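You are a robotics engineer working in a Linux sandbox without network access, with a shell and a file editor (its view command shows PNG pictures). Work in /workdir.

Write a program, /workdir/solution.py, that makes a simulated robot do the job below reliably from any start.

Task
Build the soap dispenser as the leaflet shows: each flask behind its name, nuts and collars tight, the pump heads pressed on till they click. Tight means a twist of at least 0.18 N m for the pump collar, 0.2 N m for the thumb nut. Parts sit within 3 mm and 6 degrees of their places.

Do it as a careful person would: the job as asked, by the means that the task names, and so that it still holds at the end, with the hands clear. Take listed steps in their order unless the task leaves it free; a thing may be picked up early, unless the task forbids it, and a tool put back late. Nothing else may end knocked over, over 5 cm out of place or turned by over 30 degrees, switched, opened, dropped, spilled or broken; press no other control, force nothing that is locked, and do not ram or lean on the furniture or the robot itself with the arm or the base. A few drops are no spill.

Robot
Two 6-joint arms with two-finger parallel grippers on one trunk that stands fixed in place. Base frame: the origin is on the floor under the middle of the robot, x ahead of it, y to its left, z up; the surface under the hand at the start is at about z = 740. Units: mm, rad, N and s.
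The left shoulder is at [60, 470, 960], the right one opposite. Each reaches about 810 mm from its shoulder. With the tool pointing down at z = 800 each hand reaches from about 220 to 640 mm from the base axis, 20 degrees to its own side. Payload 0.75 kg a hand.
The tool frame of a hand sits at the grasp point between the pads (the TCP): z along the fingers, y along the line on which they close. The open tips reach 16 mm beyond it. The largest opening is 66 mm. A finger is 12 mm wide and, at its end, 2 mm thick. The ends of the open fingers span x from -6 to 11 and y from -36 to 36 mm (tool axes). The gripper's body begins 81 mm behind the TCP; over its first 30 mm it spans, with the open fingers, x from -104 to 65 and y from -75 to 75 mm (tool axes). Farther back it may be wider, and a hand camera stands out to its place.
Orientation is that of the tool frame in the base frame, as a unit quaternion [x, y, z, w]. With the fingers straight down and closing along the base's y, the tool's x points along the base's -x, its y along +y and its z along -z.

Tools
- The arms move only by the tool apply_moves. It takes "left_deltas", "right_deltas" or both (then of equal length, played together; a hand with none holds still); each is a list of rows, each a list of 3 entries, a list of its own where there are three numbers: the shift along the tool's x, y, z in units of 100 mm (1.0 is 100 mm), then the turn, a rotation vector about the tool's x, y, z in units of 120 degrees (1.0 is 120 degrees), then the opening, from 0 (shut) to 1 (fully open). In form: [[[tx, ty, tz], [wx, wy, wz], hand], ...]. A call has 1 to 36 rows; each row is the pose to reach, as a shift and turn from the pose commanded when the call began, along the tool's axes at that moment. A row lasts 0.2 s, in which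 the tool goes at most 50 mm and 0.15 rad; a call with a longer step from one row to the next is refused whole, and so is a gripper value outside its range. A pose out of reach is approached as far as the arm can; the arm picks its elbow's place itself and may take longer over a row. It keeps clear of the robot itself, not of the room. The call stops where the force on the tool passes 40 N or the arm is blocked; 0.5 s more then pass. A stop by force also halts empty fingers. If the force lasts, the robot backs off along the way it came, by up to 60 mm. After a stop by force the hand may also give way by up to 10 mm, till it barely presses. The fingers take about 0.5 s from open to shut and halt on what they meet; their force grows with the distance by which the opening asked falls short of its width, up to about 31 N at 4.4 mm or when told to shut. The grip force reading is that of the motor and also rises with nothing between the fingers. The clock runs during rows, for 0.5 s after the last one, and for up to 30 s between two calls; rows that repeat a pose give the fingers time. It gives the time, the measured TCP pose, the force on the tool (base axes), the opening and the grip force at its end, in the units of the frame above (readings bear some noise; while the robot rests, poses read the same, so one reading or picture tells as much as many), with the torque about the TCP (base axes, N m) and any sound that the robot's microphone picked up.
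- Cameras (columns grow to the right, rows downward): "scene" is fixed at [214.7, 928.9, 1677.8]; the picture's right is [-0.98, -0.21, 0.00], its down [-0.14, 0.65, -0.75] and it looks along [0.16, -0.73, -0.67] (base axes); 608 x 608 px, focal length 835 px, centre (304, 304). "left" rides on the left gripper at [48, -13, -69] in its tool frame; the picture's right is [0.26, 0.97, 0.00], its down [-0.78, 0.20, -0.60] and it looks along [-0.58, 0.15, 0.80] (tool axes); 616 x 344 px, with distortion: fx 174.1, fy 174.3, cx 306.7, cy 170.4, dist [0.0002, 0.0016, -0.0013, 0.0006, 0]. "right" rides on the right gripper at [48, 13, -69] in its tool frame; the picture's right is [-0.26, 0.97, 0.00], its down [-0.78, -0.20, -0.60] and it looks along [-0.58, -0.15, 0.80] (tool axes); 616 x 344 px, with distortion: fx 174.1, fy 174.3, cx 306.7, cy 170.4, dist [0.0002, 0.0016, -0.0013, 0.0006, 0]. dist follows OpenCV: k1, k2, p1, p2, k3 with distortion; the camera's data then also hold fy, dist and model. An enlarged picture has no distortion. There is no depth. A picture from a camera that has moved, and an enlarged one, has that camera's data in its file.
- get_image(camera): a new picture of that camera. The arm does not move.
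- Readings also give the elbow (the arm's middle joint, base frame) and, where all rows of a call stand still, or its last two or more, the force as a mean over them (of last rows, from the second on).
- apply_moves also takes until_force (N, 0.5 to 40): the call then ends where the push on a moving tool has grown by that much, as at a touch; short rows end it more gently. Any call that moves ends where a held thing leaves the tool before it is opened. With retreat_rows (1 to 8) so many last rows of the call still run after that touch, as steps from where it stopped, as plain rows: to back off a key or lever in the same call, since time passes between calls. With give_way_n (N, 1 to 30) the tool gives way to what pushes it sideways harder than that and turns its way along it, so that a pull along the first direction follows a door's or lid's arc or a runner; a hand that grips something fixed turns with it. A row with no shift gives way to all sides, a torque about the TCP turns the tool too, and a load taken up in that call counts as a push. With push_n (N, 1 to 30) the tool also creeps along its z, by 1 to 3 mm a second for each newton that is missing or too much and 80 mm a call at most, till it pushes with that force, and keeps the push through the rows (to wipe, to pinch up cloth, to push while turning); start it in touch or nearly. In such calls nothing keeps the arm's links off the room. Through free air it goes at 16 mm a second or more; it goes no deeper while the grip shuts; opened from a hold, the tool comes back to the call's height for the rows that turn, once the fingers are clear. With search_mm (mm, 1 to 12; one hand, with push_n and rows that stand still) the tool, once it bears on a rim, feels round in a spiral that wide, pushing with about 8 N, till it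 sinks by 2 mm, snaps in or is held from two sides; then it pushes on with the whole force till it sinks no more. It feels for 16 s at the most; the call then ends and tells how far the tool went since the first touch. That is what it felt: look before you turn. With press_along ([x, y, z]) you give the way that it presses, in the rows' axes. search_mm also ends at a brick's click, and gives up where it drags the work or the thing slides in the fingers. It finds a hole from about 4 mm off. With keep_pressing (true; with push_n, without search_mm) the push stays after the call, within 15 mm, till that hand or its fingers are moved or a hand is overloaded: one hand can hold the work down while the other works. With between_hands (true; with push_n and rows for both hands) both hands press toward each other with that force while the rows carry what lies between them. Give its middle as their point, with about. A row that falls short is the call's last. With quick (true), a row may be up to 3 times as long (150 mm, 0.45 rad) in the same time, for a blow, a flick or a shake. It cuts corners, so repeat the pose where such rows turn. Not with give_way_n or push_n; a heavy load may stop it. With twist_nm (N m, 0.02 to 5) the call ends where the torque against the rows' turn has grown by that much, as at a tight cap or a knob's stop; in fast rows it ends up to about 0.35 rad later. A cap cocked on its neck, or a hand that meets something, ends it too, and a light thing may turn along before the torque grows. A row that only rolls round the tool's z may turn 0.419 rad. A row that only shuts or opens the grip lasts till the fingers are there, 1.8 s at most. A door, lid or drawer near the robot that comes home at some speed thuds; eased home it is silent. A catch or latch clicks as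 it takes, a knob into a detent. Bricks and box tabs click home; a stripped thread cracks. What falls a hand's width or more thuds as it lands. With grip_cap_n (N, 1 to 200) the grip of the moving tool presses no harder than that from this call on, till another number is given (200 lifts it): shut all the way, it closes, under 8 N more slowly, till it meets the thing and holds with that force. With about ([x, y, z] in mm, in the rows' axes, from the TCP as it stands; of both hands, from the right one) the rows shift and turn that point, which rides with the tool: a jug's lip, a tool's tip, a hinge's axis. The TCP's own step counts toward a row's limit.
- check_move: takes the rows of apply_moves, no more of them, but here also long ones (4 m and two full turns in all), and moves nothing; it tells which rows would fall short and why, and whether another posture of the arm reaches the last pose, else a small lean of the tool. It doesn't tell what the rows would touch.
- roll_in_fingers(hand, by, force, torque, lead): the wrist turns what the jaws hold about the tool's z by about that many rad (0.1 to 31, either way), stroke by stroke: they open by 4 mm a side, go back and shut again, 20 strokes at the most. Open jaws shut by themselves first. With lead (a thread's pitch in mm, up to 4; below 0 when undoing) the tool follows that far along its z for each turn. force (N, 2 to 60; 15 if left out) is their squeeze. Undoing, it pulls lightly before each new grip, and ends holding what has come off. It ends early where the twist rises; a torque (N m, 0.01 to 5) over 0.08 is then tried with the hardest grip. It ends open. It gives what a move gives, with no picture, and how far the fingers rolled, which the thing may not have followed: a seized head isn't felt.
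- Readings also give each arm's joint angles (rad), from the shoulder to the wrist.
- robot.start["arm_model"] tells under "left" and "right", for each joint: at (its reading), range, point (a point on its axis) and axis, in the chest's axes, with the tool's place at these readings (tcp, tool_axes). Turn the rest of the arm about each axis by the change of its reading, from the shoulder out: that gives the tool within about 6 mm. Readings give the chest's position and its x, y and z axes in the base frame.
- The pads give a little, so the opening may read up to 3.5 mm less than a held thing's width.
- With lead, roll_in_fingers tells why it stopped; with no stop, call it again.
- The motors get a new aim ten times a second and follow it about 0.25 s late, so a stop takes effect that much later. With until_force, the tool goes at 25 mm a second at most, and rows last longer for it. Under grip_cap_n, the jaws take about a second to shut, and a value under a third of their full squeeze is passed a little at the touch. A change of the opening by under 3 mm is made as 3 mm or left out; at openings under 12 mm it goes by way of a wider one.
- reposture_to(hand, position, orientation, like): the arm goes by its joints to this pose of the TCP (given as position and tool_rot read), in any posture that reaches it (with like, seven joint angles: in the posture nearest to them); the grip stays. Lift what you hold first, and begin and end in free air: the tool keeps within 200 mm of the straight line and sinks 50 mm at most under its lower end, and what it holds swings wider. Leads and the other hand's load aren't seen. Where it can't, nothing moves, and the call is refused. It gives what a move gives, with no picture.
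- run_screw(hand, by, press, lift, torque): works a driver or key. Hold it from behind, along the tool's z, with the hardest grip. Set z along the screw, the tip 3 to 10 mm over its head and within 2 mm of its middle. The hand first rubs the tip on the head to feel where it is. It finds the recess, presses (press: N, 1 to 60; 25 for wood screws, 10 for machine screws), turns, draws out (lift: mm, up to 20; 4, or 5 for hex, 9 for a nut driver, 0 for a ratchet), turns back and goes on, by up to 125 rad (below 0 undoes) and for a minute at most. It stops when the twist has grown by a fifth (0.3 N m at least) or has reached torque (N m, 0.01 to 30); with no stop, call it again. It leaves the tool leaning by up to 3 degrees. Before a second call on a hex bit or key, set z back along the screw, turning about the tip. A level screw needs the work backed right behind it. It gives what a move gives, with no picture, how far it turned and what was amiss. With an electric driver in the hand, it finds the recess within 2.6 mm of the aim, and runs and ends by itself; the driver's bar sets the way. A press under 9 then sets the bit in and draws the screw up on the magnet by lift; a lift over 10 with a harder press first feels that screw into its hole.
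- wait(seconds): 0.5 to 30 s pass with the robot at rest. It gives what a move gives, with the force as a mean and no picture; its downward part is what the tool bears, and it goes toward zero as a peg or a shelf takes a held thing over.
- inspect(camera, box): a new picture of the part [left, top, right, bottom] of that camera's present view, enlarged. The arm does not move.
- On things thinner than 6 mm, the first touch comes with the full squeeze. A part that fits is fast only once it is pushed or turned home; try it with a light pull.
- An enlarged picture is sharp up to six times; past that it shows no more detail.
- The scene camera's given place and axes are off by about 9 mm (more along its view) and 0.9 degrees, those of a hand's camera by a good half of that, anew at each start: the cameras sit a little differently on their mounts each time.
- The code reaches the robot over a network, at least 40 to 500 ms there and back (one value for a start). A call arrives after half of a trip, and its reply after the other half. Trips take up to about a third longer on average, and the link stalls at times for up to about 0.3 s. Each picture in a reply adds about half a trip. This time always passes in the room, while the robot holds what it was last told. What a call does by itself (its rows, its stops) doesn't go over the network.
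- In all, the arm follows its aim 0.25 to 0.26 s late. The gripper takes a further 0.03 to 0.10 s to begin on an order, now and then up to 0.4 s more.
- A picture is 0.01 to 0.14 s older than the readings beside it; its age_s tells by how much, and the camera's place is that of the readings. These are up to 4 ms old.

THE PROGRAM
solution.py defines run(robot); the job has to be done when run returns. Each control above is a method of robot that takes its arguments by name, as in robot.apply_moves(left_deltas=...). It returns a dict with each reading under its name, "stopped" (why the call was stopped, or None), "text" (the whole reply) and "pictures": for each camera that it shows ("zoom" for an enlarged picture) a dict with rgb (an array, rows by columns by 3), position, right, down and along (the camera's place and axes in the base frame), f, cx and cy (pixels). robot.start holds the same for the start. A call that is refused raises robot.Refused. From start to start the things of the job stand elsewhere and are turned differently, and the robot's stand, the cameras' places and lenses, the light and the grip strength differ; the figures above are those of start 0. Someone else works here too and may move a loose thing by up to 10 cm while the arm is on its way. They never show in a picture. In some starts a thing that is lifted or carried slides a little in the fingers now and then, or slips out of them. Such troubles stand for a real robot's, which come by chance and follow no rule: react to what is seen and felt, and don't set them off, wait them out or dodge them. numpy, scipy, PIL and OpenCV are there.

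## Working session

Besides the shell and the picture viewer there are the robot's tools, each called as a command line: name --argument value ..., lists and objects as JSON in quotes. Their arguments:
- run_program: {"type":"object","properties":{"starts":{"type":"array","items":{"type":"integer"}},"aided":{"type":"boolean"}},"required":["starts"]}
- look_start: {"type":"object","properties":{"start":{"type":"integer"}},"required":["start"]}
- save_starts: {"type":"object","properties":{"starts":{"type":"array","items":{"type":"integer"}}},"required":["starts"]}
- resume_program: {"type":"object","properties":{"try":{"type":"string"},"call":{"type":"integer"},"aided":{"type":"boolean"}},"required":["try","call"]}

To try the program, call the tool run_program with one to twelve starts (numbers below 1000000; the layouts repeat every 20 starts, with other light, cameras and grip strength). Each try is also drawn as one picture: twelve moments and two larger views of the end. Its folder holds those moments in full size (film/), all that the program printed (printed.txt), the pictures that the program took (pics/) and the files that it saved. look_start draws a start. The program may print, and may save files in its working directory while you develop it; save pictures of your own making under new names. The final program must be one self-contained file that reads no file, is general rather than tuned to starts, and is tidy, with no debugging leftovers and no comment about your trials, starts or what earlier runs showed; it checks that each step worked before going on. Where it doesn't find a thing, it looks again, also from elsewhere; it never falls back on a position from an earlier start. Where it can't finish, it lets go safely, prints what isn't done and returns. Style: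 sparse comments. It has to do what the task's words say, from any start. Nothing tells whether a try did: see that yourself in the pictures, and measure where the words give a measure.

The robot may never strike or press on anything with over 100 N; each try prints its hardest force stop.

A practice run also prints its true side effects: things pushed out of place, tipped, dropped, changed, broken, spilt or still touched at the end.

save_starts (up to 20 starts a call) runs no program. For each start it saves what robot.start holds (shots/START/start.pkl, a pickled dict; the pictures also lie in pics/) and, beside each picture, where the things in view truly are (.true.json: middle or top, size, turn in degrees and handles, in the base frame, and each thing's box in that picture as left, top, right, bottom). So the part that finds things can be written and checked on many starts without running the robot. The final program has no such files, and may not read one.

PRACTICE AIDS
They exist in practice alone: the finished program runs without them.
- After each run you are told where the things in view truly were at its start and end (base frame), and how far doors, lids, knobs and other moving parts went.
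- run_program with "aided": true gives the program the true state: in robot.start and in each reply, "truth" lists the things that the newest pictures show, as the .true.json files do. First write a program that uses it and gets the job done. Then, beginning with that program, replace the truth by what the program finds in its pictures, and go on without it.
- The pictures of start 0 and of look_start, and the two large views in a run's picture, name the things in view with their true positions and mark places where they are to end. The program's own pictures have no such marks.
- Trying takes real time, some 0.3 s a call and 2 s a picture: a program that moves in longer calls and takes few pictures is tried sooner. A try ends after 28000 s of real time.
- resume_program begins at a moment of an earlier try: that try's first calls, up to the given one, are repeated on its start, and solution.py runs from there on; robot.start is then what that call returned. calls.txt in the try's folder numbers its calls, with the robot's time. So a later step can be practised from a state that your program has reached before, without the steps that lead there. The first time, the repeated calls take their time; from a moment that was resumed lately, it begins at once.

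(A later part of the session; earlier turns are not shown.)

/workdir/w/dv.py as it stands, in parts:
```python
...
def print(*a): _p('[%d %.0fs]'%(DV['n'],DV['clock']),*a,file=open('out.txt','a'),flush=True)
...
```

View /tmp/e.png

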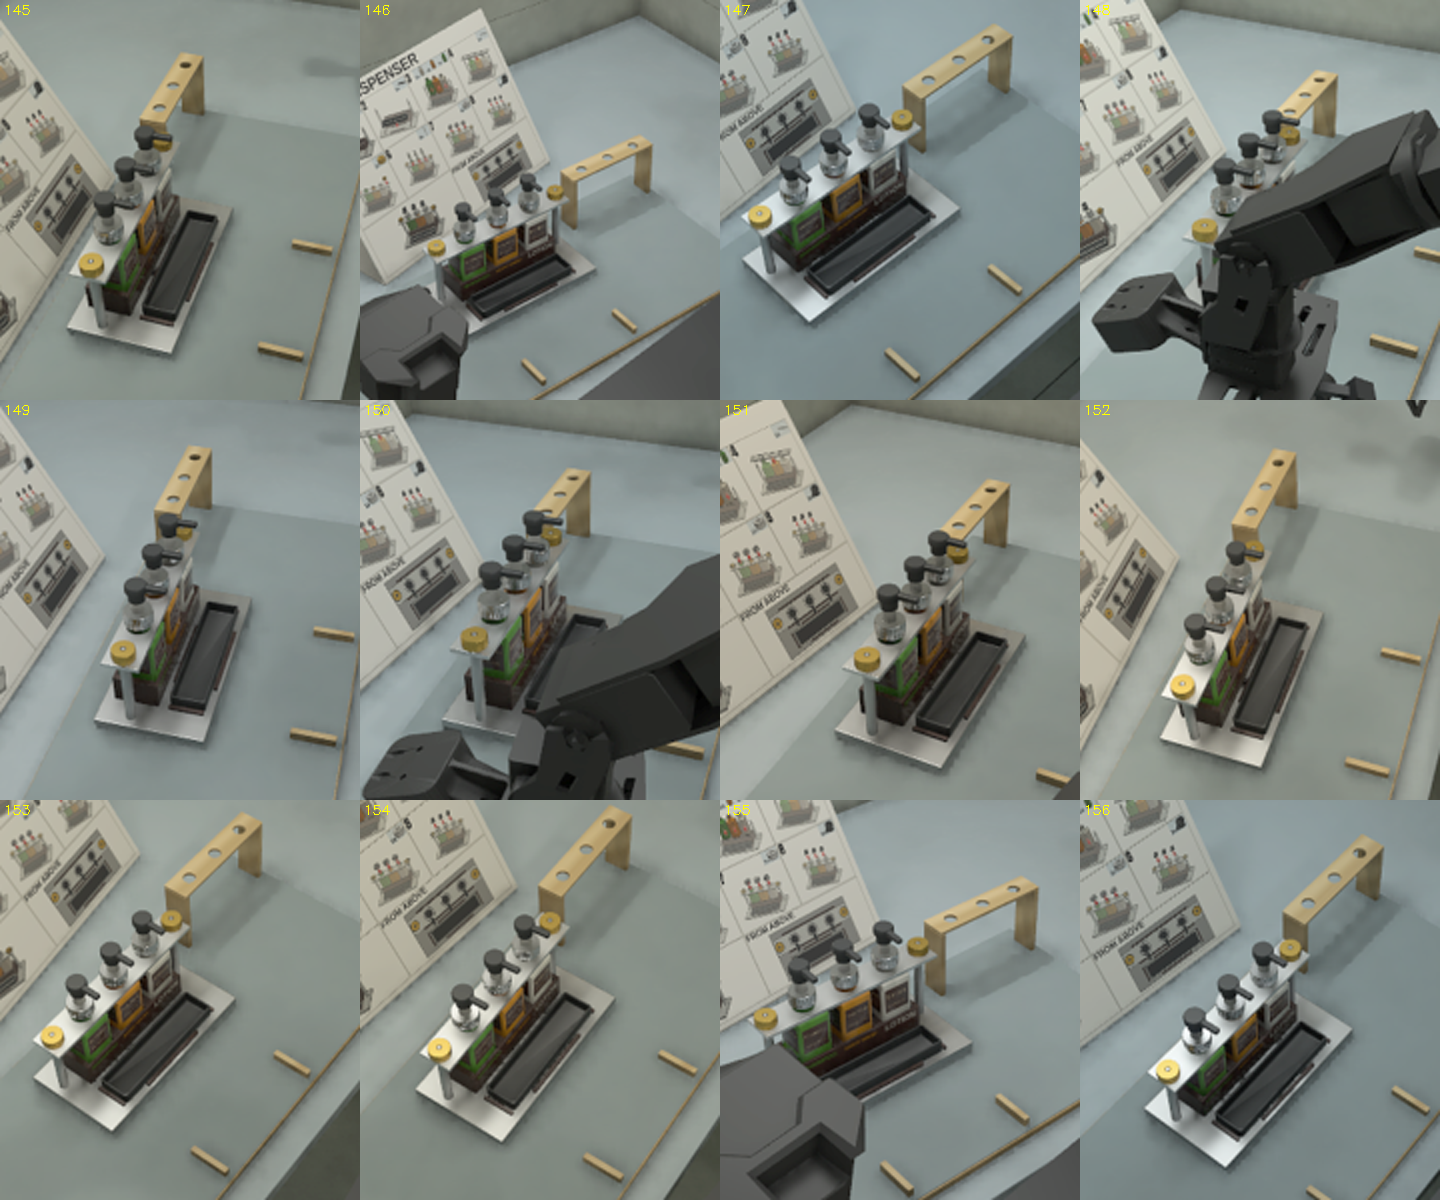

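run_program --starts '[157,158,159,160,161,162,163,164]'

```text
start 157: the program ran to its end; ended at 1996 s after 1472 calls; force stops 0; side effects: none; picture: runs/045_start157/film.png
truly, at the start (base frame, mm): shampoo flask middle [491.0, 218.0, 809.0], turned -93.0 degrees; pump insert middle [598.0, -169.0, 821.0], turned -88.0 degrees; body wash flask middle [580.0, 271.0, 809.0], turned -87.0 degrees; pump insert middle [600.0, -224.0, 821.0], turned -88.0 degrees; lotion flask middle [489.0, 308.0, 809.0], turned -81.0 degrees; pump insert middle [602.0, -279.0, 821.0], turned -88.0 degrees; locking yoke middle [353.0, 14.0, 766.0], turned -88.0 degrees; drip tray middle [414.0, 195.0, 761.0], turned 89.0 degrees; pump collar middle [513.0, -161.0, 760.0], turned -88.0 degrees; pump head middle [446.0, -161.0, 763.0], turned -34.0 degrees; pump collar middle [515.0, -224.0, 760.0], turned -88.0 degrees; pump head middle [434.0, -227.0, 763.0], turned -88.0 degrees; pump collar middle [517.0, -287.0, 760.0], turned -88.0 degrees; pump head middle [436.0, -290.0, 763.0], turned -88.0 degrees; thumb nut middle [359.0, -186.0, 758.0], turned -88.0 degrees; thumb nut middle [370.0, -275.0, 758.0], turned 167.0 degrees
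truly, at the end (base frame, mm): shampoo flask middle [558.0, 80.0, 821.0], turned 1.0 degrees; pump insert middle [562.0, -39.0, 843.0], turned -98.0 degrees; body wash flask middle [560.0, 21.0, 821.0], turned -88.0 degrees; pump insert middle [560.0, 20.0, 843.0], turned -119.0 degrees; lotion flask middle [562.0, -39.0, 821.0], turned 2.0 degrees; pump insert middle [559.0, 80.0, 843.0], turned -150.0 degrees; locking yoke middle [560.0, 20.0, 857.0], turned -88.0 degrees; drip tray middle [501.0, 19.0, 773.0], turned -88.0 degrees; pump collar middle [562.0, -39.0, 875.0], turned -28.0 degrees; pump head middle [549.0, 20.0, 909.0], turned -89.0 degrees; pump collar middle [558.0, 80.0, 875.0], turned -122.0 degrees; pump head middle [551.0, -39.0, 909.0], turned -88.0 degrees; pump collar middle [560.0, 21.0, 875.0], turned -176.0 degrees; pump head middle [548.0, 79.0, 909.0], turned -87.0 degrees; thumb nut middle [556.0, 130.0, 866.0], turned -109.0 degrees; thumb nut middle [563.0, -89.0, 866.0], turned 10.0 degrees
The soap dispenser is built.

start 158: the program ran to its end; ended at 1756 s after 1344 calls; force stops 0; side effects: none; picture: runs/045_start158/film.png
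truly, at the start (base frame, mm): shampoo flask middle [484.0, 257.0, 809.0], turned -100.0 degrees; pump insert middle [545.0, -139.0, 821.0], turned -95.0 degrees; body wash flask middle [588.0, 289.0, 809.0], turned 172.0 degrees; pump insert middle [540.0, -194.0, 821.0], turned -95.0 degrees; lotion flask middle [507.0, 331.0, 809.0], turned 13.0 degrees; pump insert middle [536.0, -249.0, 821.0], turned -95.0 degrees; locking yoke middle [322.0, 70.0, 766.0], turned -95.0 degrees; drip tray middle [413.0, 240.0, 761.0], turned -93.0 degrees; pump collar middle [461.0, -122.0, 760.0], turned -95.0 degrees; pump head middle [381.0, -115.0, 763.0], turned -95.0 degrees; pump collar middle [456.0, -185.0, 760.0], turned -95.0 degrees; pump head middle [375.0, -178.0, 763.0], turned -95.0 degrees; pump collar middle [450.0, -248.0, 760.0], turned -95.0 degrees; pump head middle [397.0, -242.0, 763.0], turned 7.0 degrees; thumb nut middle [305.0, -129.0, 758.0], turned -95.0 degrees; thumb nut middle [305.0, -210.0, 758.0], turned 101.0 degrees
truly, at the end (base frame, mm): shampoo flask middle [533.0, 113.0, 821.0], turned -6.0 degrees; pump insert middle [529.0, 53.0, 843.0], turned -26.0 degrees; body wash flask middle [529.0, 53.0, 821.0], turned 174.0 degrees; pump insert middle [523.0, -7.0, 843.0], turned -9.0 degrees; lotion flask middle [523.0, -6.0, 821.0], turned 85.0 degrees; pump insert middle [533.0, 112.0, 843.0], turned -164.0 degrees; locking yoke middle [528.0, 52.0, 857.0], turned 85.0 degrees; drip tray middle [469.0, 59.0, 773.0], turned 85.0 degrees; pump collar middle [533.0, 113.0, 875.0], turned 168.0 degrees; pump head middle [519.0, 54.0, 909.0], turned -95.0 degrees; pump collar middle [529.0, 53.0, 875.0], turned 12.0 degrees; pump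 head middle [523.0, 113.0, 909.0], turned -95.0 degrees; pump collar middle [523.0, -6.0, 875.0], turned -53.0 degrees; pump head middle [512.0, -6.0, 909.0], turned -95.0 degrees; thumb nut middle [538.0, 163.0, 866.0], turned -75.0 degrees; thumb nut middle [519.0, -56.0, 866.0], turned -154.0 degrees
The soap dispenser is built.

start 159: the program ran to its end; ended at 2122 s after 1681 calls; force stops 0; side effects: none; picture: runs/045_start159/film.png
truly, at the start (base frame, mm): shampoo flask middle [501.0, 321.0, 809.0], turned -92.0 degrees; pump insert middle [614.0, -64.0, 821.0], turned -87.0 degrees; body wash flask middle [588.0, 375.0, 809.0], turned -86.0 degrees; pump insert middle [617.0, -119.0, 821.0], turned -87.0 degrees; lotion flask middle [496.0, 411.0, 809.0], turned -80.0 degrees; pump insert middle [620.0, -174.0, 821.0], turned -87.0 degrees; locking yoke middle [365.0, 114.0, 766.0], turned -87.0 degrees; drip tray middle [358.0, 356.0, 761.0], turned 77.0 degrees; pump collar middle [529.0, -58.0, 760.0], turned -87.0 degrees; pump head middle [448.0, -62.0, 763.0], turned -87.0 degrees; pump collar middle [532.0, -121.0, 760.0], turned -87.0 degrees; pump head middle [451.0, -125.0, 763.0], turned -87.0 degrees; pump collar middle [535.0, -184.0, 760.0], turned -87.0 degrees; pump head middle [449.0, -188.0, 763.0], turned 70.0 degrees; thumb nut middle [375.0, -86.0, 758.0], turned -87.0 degrees; thumb nut middle [378.0, -156.0, 758.0], turned -87.0 degrees
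truly, at the end (base frame, mm): shampoo flask middle [570.0, 183.0, 821.0], turned 1.0 degrees; pump insert middle [575.0, 63.0, 843.0], turned -40.0 degrees; body wash flask middle [573.0, 123.0, 821.0], turned -88.0 degrees; pump insert middle [573.0, 122.0, 843.0], turned 10.0 degrees; lotion flask middle [575.0, 63.0, 821.0], turned 92.0 degrees; pump insert middle [570.0, 183.0, 843.0], turned -101.0 degrees; locking yoke middle [573.0, 123.0, 857.0], turned 92.0 degrees; drip tray middle [513.0, 121.0, 773.0], turned -88.0 degrees; pump collar middle [573.0, 123.0, 875.0], turned -142.0 degrees; pump head middle [563.0, 122.0, 909.0], turned -88.0 degrees; pump collar middle [575.0, 63.0, 875.0], turned 65.0 degrees; pump head middle [564.0, 63.0, 909.0], turned -88.0 degrees; pump collar middle [570.0, 183.0, 875.0], turned 164.0 degrees; pump head middle [560.0, 182.0, 909.0], turned -89.0 degrees; thumb nut middle [568.0, 233.0, 866.0], turned -67.0 degrees; thumb nut middle [576.0, 13.0, 866.0], turned 125.0 degrees
Trying again: the collar is not where it was
The soap dispenser is built.

start 160: the program ran to its end; ended at 1838 s after 1379 calls; force stops 0; side effects: none; picture: runs/045_start160/film.png
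truly, at the start (base frame, mm): shampoo flask middle [415.0, 245.0, 809.0], turned -93.0 degrees; pump insert middle [525.0, -141.0, 821.0], turned -88.0 degrees; body wash flask middle [503.0, 299.0, 809.0], turned -87.0 degrees; pump insert middle [527.0, -196.0, 821.0], turned -88.0 degrees; lotion flask middle [400.0, 317.0, 809.0], turned -16.0 degrees; pump insert middle [529.0, -251.0, 821.0], turned -88.0 degrees; locking yoke middle [278.0, 40.0, 766.0], turned -88.0 degrees; drip tray middle [309.0, 281.0, 761.0], turned -88.0 degrees; pump collar middle [440.0, -134.0, 760.0], turned -88.0 degrees; pump head middle [359.0, -137.0, 763.0], turned -88.0 degrees; pump collar middle [442.0, -197.0, 760.0], turned -88.0 degrees; pump head middle [361.0, -200.0, 763.0], turned -88.0 degrees; pump collar middle [444.0, -260.0, 760.0], turned -88.0 degrees; pump head middle [364.0, -263.0, 763.0], turned -88.0 degrees; thumb nut middle [286.0, -160.0, 758.0], turned -88.0 degrees; thumb nut middle [288.0, -230.0, 758.0], turned -88.0 degrees
truly, at the end (base frame, mm): shampoo flask middle [482.0, 106.0, 821.0], turned 90.0 degrees; pump insert middle [482.0, 107.0, 843.0], turned -5.0 degrees; body wash flask middle [483.0, 46.0, 821.0], turned -89.0 degrees; pump insert middle [483.0, 47.0, 843.0], turned -35.0 degrees; lotion flask middle [485.0, -14.0, 821.0], turned 92.0 degrees; pump insert middle [484.0, -14.0, 843.0], turned 10.0 degrees; locking yoke middle [483.0, 45.0, 857.0], turned 91.0 degrees; drip tray middle [424.0, 45.0, 773.0], turned -89.0 degrees; pump collar middle [482.0, 106.0, 875.0], turned -175.0 degrees; pump head middle [472.0, 47.0, 909.0], turned -88.0 degrees; pump collar middle [485.0, -14.0, 875.0], turned 6.0 degrees; pump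 head middle [474.0, -15.0, 909.0], turned -88.0 degrees; pump collar middle [483.0, 46.0, 875.0], turned 27.0 degrees; pump head middle [471.0, 106.0, 909.0], turned -86.0 degrees; thumb nut middle [481.0, 156.0, 866.0], turned -117.0 degrees; thumb nut middle [485.0, -64.0, 866.0], turned 45.0 degrees
The soap dispenser is built.

start 161: the program ran to its end; ended at 2428 s after 1490 calls; force stops 0; side effects: none; picture: runs/045_start161/film.png
truly, at the start (base frame, mm): shampoo flask middle [497.0, 306.0, 809.0], turned -96.0 degrees; pump insert middle [584.0, -85.0, 821.0], turned -91.0 degrees; body wash flask middle [588.0, 355.0, 809.0], turned -90.0 degrees; pump insert middle [583.0, -140.0, 821.0], turned -91.0 degrees; lotion flask middle [499.0, 396.0, 809.0], turned -84.0 degrees; pump insert middle [582.0, -195.0, 821.0], turned -91.0 degrees; locking yoke middle [348.0, 109.0, 766.0], turned -91.0 degrees; drip tray middle [365.0, 331.0, 761.0], turned 44.0 degrees; pump collar middle [499.0, -74.0, 760.0], turned -91.0 degrees; pump head middle [419.0, -72.0, 763.0], turned -91.0 degrees; pump collar middle [498.0, -137.0, 760.0], turned -91.0 degrees; pump head middle [417.0, -135.0, 763.0], turned -91.0 degrees; pump collar middle [497.0, -200.0, 760.0], turned -91.0 degrees; pump head middle [416.0, -198.0, 763.0], turned -91.0 degrees; thumb nut middle [324.0, -86.0, 758.0], turned -178.0 degrees; thumb nut middle [342.0, -160.0, 758.0], turned -91.0 degrees
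truly, at the end (base frame, mm): shampoo flask middle [557.0, 166.0, 821.0], turned -1.0 degrees; pump insert middle [555.0, 45.0, 843.0], turned -115.0 degrees; body wash flask middle [556.0, 105.0, 821.0], turned -91.0 degrees; pump insert middle [556.0, 106.0, 843.0], turned -31.0 degrees; lotion flask middle [554.0, 45.0, 821.0], turned -1.0 degrees; pump insert middle [557.0, 166.0, 843.0], turned -134.0 degrees; locking yoke middle [556.0, 105.0, 857.0], turned 89.0 degrees; drip tray middle [497.0, 108.0, 773.0], turned 89.0 degrees; pump collar middle [556.0, 105.0, 875.0], turned -140.0 degrees; pump head middle [545.0, 106.0, 909.0], turned -90.0 degrees; pump collar middle [554.0, 45.0, 875.0], turned -22.0 degrees; pump head middle [544.0, 45.0, 909.0], turned -89.0 degrees; pump collar middle [557.0, 166.0, 875.0], turned -117.0 degrees; pump head middle [547.0, 166.0, 909.0], turned -91.0 degrees; thumb nut middle [558.0, 216.0, 866.0], turned -136.0 degrees; thumb nut middle [553.0, -4.0, 866.0], turned 109.0 degrees
The soap dispenser is built.

start 162: the program ran to its end; ended at 1843 s after 1440 calls; force stops 0; side effects: none; picture: runs/045_start162/film.png
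truly, at the start (base frame, mm): shampoo flask middle [496.0, 226.0, 809.0], turned -97.0 degrees; pump insert middle [574.0, -168.0, 821.0], turned -92.0 degrees; body wash flask middle [588.0, 272.0, 809.0], turned -91.0 degrees; pump insert middle [572.0, -223.0, 821.0], turned -92.0 degrees; lotion flask middle [500.0, 316.0, 809.0], turned -85.0 degrees; pump insert middle [569.0, -278.0, 821.0], turned -92.0 degrees; locking yoke middle [342.0, 32.0, 766.0], turned -92.0 degrees; drip tray middle [393.0, 270.0, 761.0], turned -92.0 degrees; pump collar middle [489.0, -154.0, 760.0], turned -92.0 degrees; pump head middle [409.0, -151.0, 763.0], turned -92.0 degrees; pump collar middle [487.0, -217.0, 760.0], turned -92.0 degrees; pump head middle [406.0, -214.0, 763.0], turned -92.0 degrees; pump collar middle [472.0, -277.0, 760.0], turned -13.0 degrees; pump head middle [403.0, -277.0, 763.0], turned -92.0 degrees; thumb nut middle [334.0, -167.0, 758.0], turned -92.0 degrees; thumb nut middle [333.0, -256.0, 758.0], turned 45.0 degrees
truly, at the end (base frame, mm): shampoo flask middle [553.0, 83.0, 821.0], turned 177.0 degrees; pump insert middle [550.0, 24.0, 843.0], turned -14.0 degrees; body wash flask middle [550.0, 23.0, 821.0], turned 177.0 degrees; pump insert middle [547.0, -36.0, 843.0], turned -8.0 degrees; lotion flask middle [547.0, -36.0, 821.0], turned 179.0 degrees; pump insert middle [553.0, 82.0, 843.0], turned -140.0 degrees; locking yoke middle [549.0, 23.0, 857.0], turned -93.0 degrees; drip tray middle [490.0, 27.0, 773.0], turned -92.0 degrees; pump collar middle [553.0, 83.0, 875.0], turned -175.0 degrees; pump head middle [542.0, 83.0, 909.0], turned -93.0 degrees; pump collar middle [550.0, 23.0, 875.0], turned 19.0 degrees;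 pump head middle [540.0, 24.0, 909.0], turned -92.0 degrees; pump collar middle [547.0, -36.0, 875.0], turned 58.0 degrees; pump head middle [536.0, -36.0, 909.0], turned -92.0 degrees; thumb nut middle [554.0, 133.0, 866.0], turned -45.0 degrees; thumb nut middle [545.0, -86.0, 866.0], turned 173.0 degrees
The soap dispenser is built.

start 163: the program ran to its end; ended at 1996 s after 1484 calls; force stops 0; side effects: none; picture: runs/045_start163/film.png
truly, at the start (base frame, mm): shampoo flask middle [493.0, 290.0, 809.0], turned -54.0 degrees; pump insert middle [571.0, -89.0, 821.0], turned -89.0 degrees; body wash flask middle [562.0, 350.0, 809.0], turned -88.0 degrees; pump insert middle [571.0, -144.0, 821.0], turned -89.0 degrees; lotion flask middle [465.0, 371.0, 809.0], turned 136.0 degrees; pump insert middle [572.0, -199.0, 821.0], turned -89.0 degrees; locking yoke middle [329.0, 98.0, 766.0], turned -89.0 degrees; drip tray middle [328.0, 323.0, 761.0], turned -53.0 degrees; pump collar middle [490.0, -68.0, 760.0], turned 23.0 degrees; pump head middle [419.0, -80.0, 763.0], turned -62.0 degrees; pump collar middle [486.0, -143.0, 760.0], turned -89.0 degrees; pump head middle [429.0, -142.0, 763.0], turned -157.0 degrees; pump collar middle [487.0, -206.0, 760.0], turned -89.0 degrees; pump head middle [427.0, -218.0, 763.0], turned -26.0 degrees; thumb nut middle [339.0, -93.0, 758.0], turned 34.0 degrees; thumb nut middle [351.0, -168.0, 758.0], turned -175.0 degrees
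truly, at the end (base frame, mm): shampoo flask middle [536.0, 161.0, 821.0], turned -180.0 degrees; pump insert middle [536.0, 161.0, 843.0], turned -59.0 degrees; body wash flask middle [536.0, 101.0, 821.0], turned -89.0 degrees; pump insert middle [537.0, 101.0, 843.0], turned -9.0 degrees; lotion flask middle [537.0, 41.0, 821.0], turned 0.0 degrees; pump insert middle [537.0, 40.0, 843.0], turned 0.0 degrees; locking yoke middle [536.0, 100.0, 857.0], turned 91.0 degrees; drip tray middle [477.0, 101.0, 773.0], turned 91.0 degrees; pump collar middle [536.0, 101.0, 875.0], turned 32.0 degrees; pump head middle [527.0, 40.0, 909.0], turned -89.0 degrees; pump collar middle [536.0, 161.0, 875.0], turned -157.0 degrees; pump head middle [526.0, 101.0, 909.0], turned -89.0 degrees; pump collar middle [537.0, 41.0, 875.0], turned -39.0 degrees; pump head middle [526.0, 161.0, 909.0], turned -89.0 degrees; thumb nut middle [535.0, 211.0, 866.0], turned 50.0 degrees; thumb nut middle [537.0, -9.0, 866.0], turned -60.0 degrees
Trying again: the right arm was stopped: stopped in row 1 (right hand): the held thing left the tool; the commanded pose is now the measured one
The soap dispenser is built.

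start 164: the program ran to its end; ended at 2147 s after 1392 calls; force stops 0; side effects: none; picture: runs/045_start164/film.png
truly, at the start (base frame, mm): shampoo flask middle [457.0, 222.0, 809.0], turned -92.0 degrees; pump insert middle [571.0, -163.0, 821.0], turned -87.0 degrees; body wash flask middle [544.0, 276.0, 809.0], turned -86.0 degrees; pump insert middle [574.0, -218.0, 821.0], turned -87.0 degrees; lotion flask middle [465.0, 301.0, 809.0], turned 12.0 degrees; pump insert middle [577.0, -273.0, 821.0], turned -87.0 degrees; locking yoke middle [322.0, 15.0, 766.0], turned -87.0 degrees; drip tray middle [374.0, 204.0, 761.0], turned 92.0 degrees; pump collar middle [486.0, -157.0, 760.0], turned -87.0 degrees; pump head middle [405.0, -161.0, 763.0], turned -87.0 degrees; pump collar middle [471.0, -217.0, 760.0], turned -26.0 degrees; pump head middle [408.0, -224.0, 763.0], turned -87.0 degrees; pump collar middle [492.0, -283.0, 760.0], turned -87.0 degrees; pump head middle [411.0, -287.0, 763.0], turned -87.0 degrees; thumb nut middle [332.0, -185.0, 758.0], turned -87.0 degrees; thumb nut middle [335.0, -255.0, 758.0], turned -87.0 degrees
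truly, at the end (base frame, mm): shampoo flask middle [526.0, 84.0, 821.0], turned 2.0 degrees; pump insert middle [532.0, -35.0, 843.0], turned -102.0 degrees; body wash flask middle [529.0, 25.0, 821.0], turned -88.0 degrees; pump insert middle [529.0, 24.0, 843.0], turned -120.0 degrees; lotion flask middle [531.0, -35.0, 821.0], turned 92.0 degrees; pump insert middle [526.0, 84.0, 843.0], turned -130.0 degrees; locking yoke middle [528.0, 24.0, 857.0], turned -87.0 degrees; drip tray middle [469.0, 23.0, 773.0], turned -87.0 degrees; pump collar middle [526.0, 84.0, 875.0], turned -170.0 degrees; pump head middle [518.0, 24.0, 909.0], turned -88.0 degrees; pump collar middle [531.0, -35.0, 875.0], turned 41.0 degrees; pump head middle [516.0, 83.0, 909.0], turned -87.0 degrees; pump collar middle [529.0, 25.0, 875.0], turned 26.0 degrees; pump head middle [521.0, -36.0, 909.0], turned -87.0 degrees; thumb nut middle [524.0, 134.0, 866.0], turned -114.0 degrees; thumb nut middle [533.0, -85.0, 866.0], turned 116.0 degrees
Trying again: the left arm was stopped: stopped in row 7 (left hand): the held thing left the tool; the commanded pose is now the measured one
The soap dispenser is built.
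```

```bash
cd /workdir && md5sum solution.py && wc -l solution.py && python3 -m py_compile solution.py && grep -nE "open\(|pickle|imwrite|\.save\(|truth|np\.load" solution.py | head; ls -d runs/045_start* ; ls runs/045_start157 runs/045_start157/film
```

```text
c331be37f113cc9dc6c96ee008100b0a  solution.py
1992 solution.py
runs/045_start157
runs/045_start158
runs/045_start159
runs/045_start160
runs/045_start161
runs/045_start162
runs/045_start163
runs/045_start164
runs/045_start157:
calls.txt
film
film.png
pics
printed.txt
solution.py

runs/045_start157/film:
00_0s.png
01_51s.png
02_121s.png
03_185s.png
04_288s.png
05_443s.png
06_686s.png
07_848s.png
08_1047s.png
09_1289s.png
10_1674s.png
11_1996s.png
```

```bash
cd /workdir && for d in runs/044_start* runs/045_start*; do [ -d "$d" ] && { echo "== $d"; tail -n 8 $d/printed.txt; }; done
```

```text
== runs/044_start145
The soap dispenser is built.
== runs/044_start146
Trying again: the tray is not where it was
The soap dispenser is built.
== runs/044_start147
The soap dispenser is built.
== runs/044_start148
The soap dispenser is built.
== runs/044_start149
Trying again: the left arm was stopped: stopped in row 1 (left hand): the held thing left the tool; the commanded pose is now the measured one
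Trying again: the collar is not where it was
The soap dispenser is built.
== runs/044_start150
The soap dispenser is built.
== runs/044_start151
Trying again: the tray is not where it was
The soap dispenser is built.
== runs/044_start152
The soap dispenser is built.
== runs/044_start153
Trying again: the nut is not where it was
The soap dispenser is built.
== runs/044_start154
The soap dispenser is built.
== runs/044_start155
The soap dispenser is built.
== runs/044_start156
Trying again: the collar is not where it was
The soap dispenser is built.
== runs/045_start157
The soap dispenser is built.
== runs/045_start158
The soap dispenser is built.
== runs/045_start159
Trying again: the collar is not where it was
The soap dispenser is built.
== runs/045_start160
The soap dispenser is built.
== runs/045_start161
The soap dispenser is built.
== runs/045_start162
The soap dispenser is built.
== runs/045_start163
Trying again: the right arm was stopped: stopped in row 1 (right hand): the held thing left the tool; the commanded pose is now the measured one
The soap dispenser is built.
== runs/045_start164
Trying again: the left arm was stopped: stopped in row 7 (left hand): the held thing left the tool; the commanded pose is now the measured one
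The soap dispenser is built.
```

```bash
cd /workdir && python3 -c "
from PIL import Image, ImageDraw
import glob
ims=[]
for s in range(157,165):
    f=sorted(glob.glob(f'runs/045_start{s}/film/11_*.png'))[0]
    im=Image.open(f).convert('RGB'); print(s,im.size)
    ImageDraw.Draw(im).text((5,5),str(s),fill=(255,0,0))
    ims.append(im)
w,h=ims[0].size
M=Image.new('RGB',(w*4,h*2))
for i,im in enumerate(ims): M.paste(im,((i%4)*w,(i//4)*h))
M.save('/tmp/end_045.png'); print(M.size)
"; for d in runs/044_start* runs/045_start*; do md5sum $d/solution.py; done | awk '{print $1}' | sort | uniq -c
```

```text
157 (640, 400)
158 (640, 400)
159 (640, 400)
160 (640, 400)
161 (640, 400)
162 (640, 400)
163 (640, 400)
164 (640, 400)
(2560, 800)
     20 c331be37f113cc9dc6c96ee008100b0a
```

View /tmp/end_045.png

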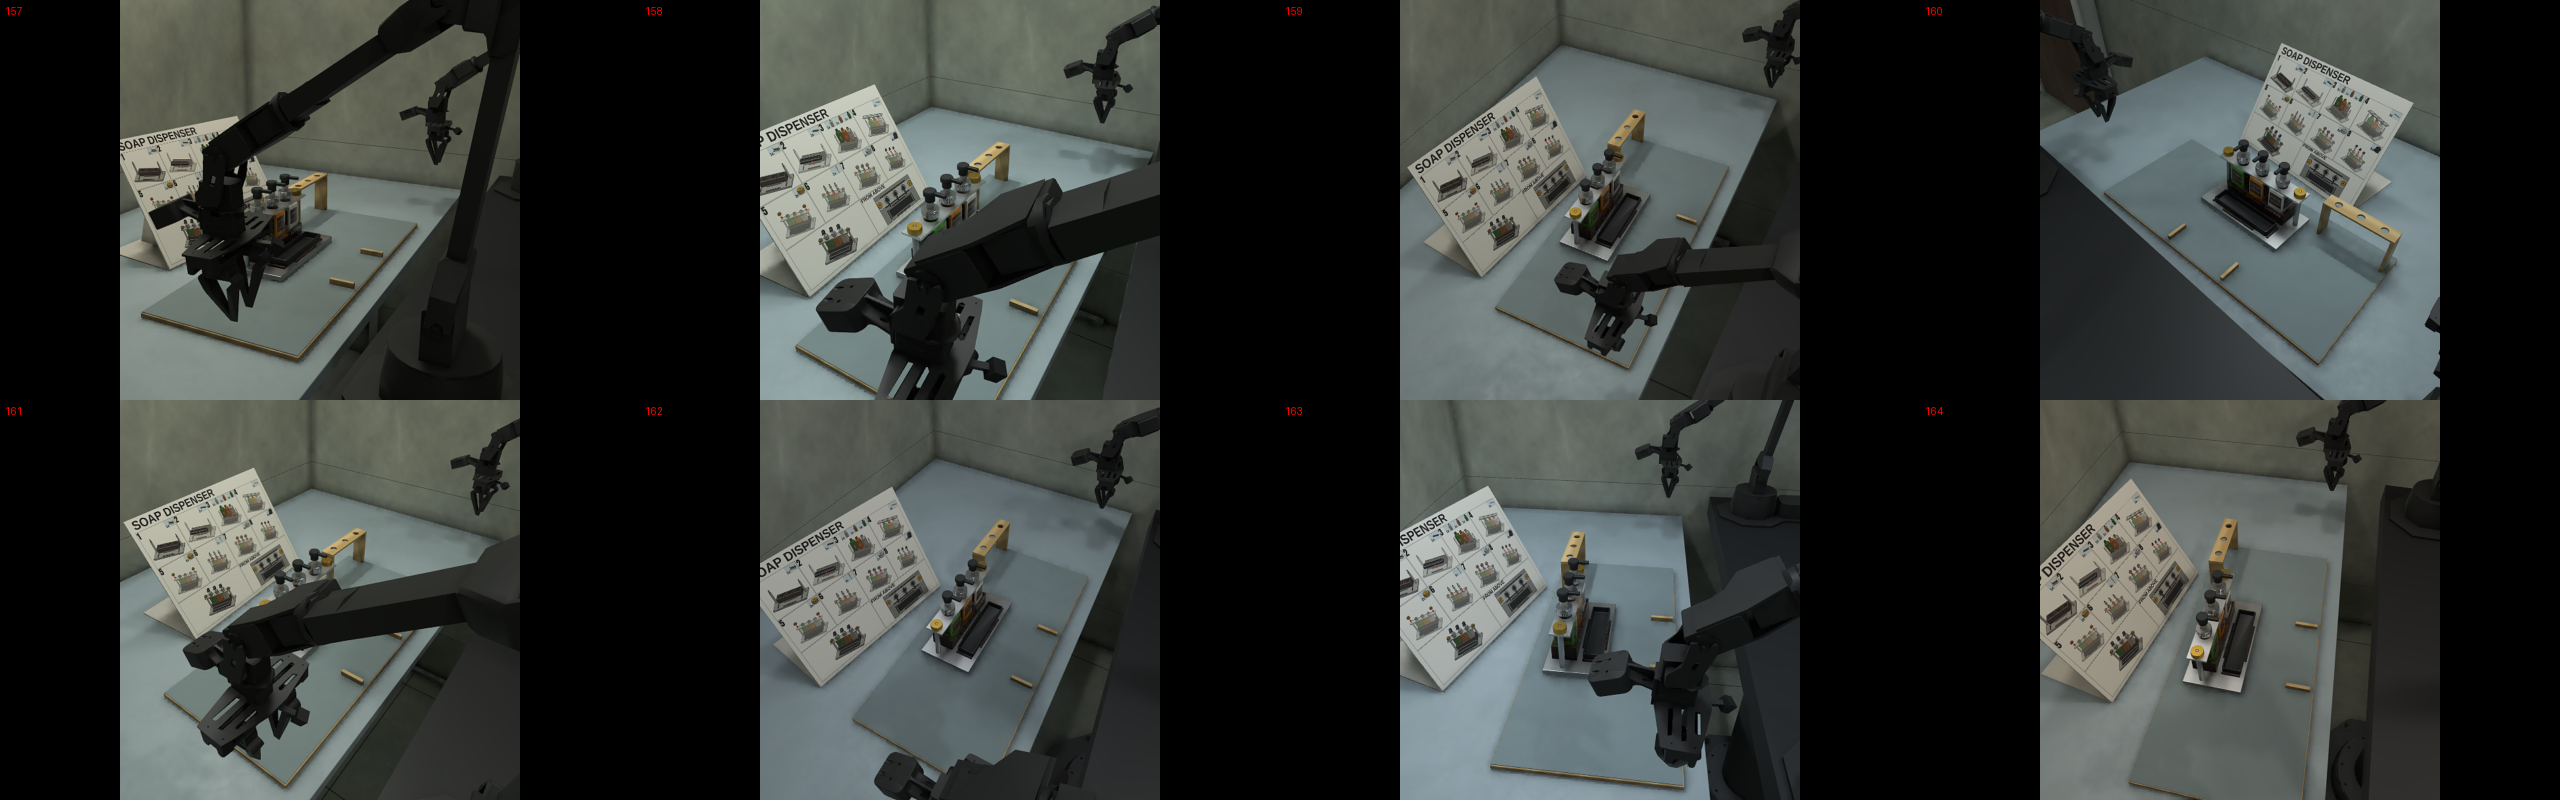

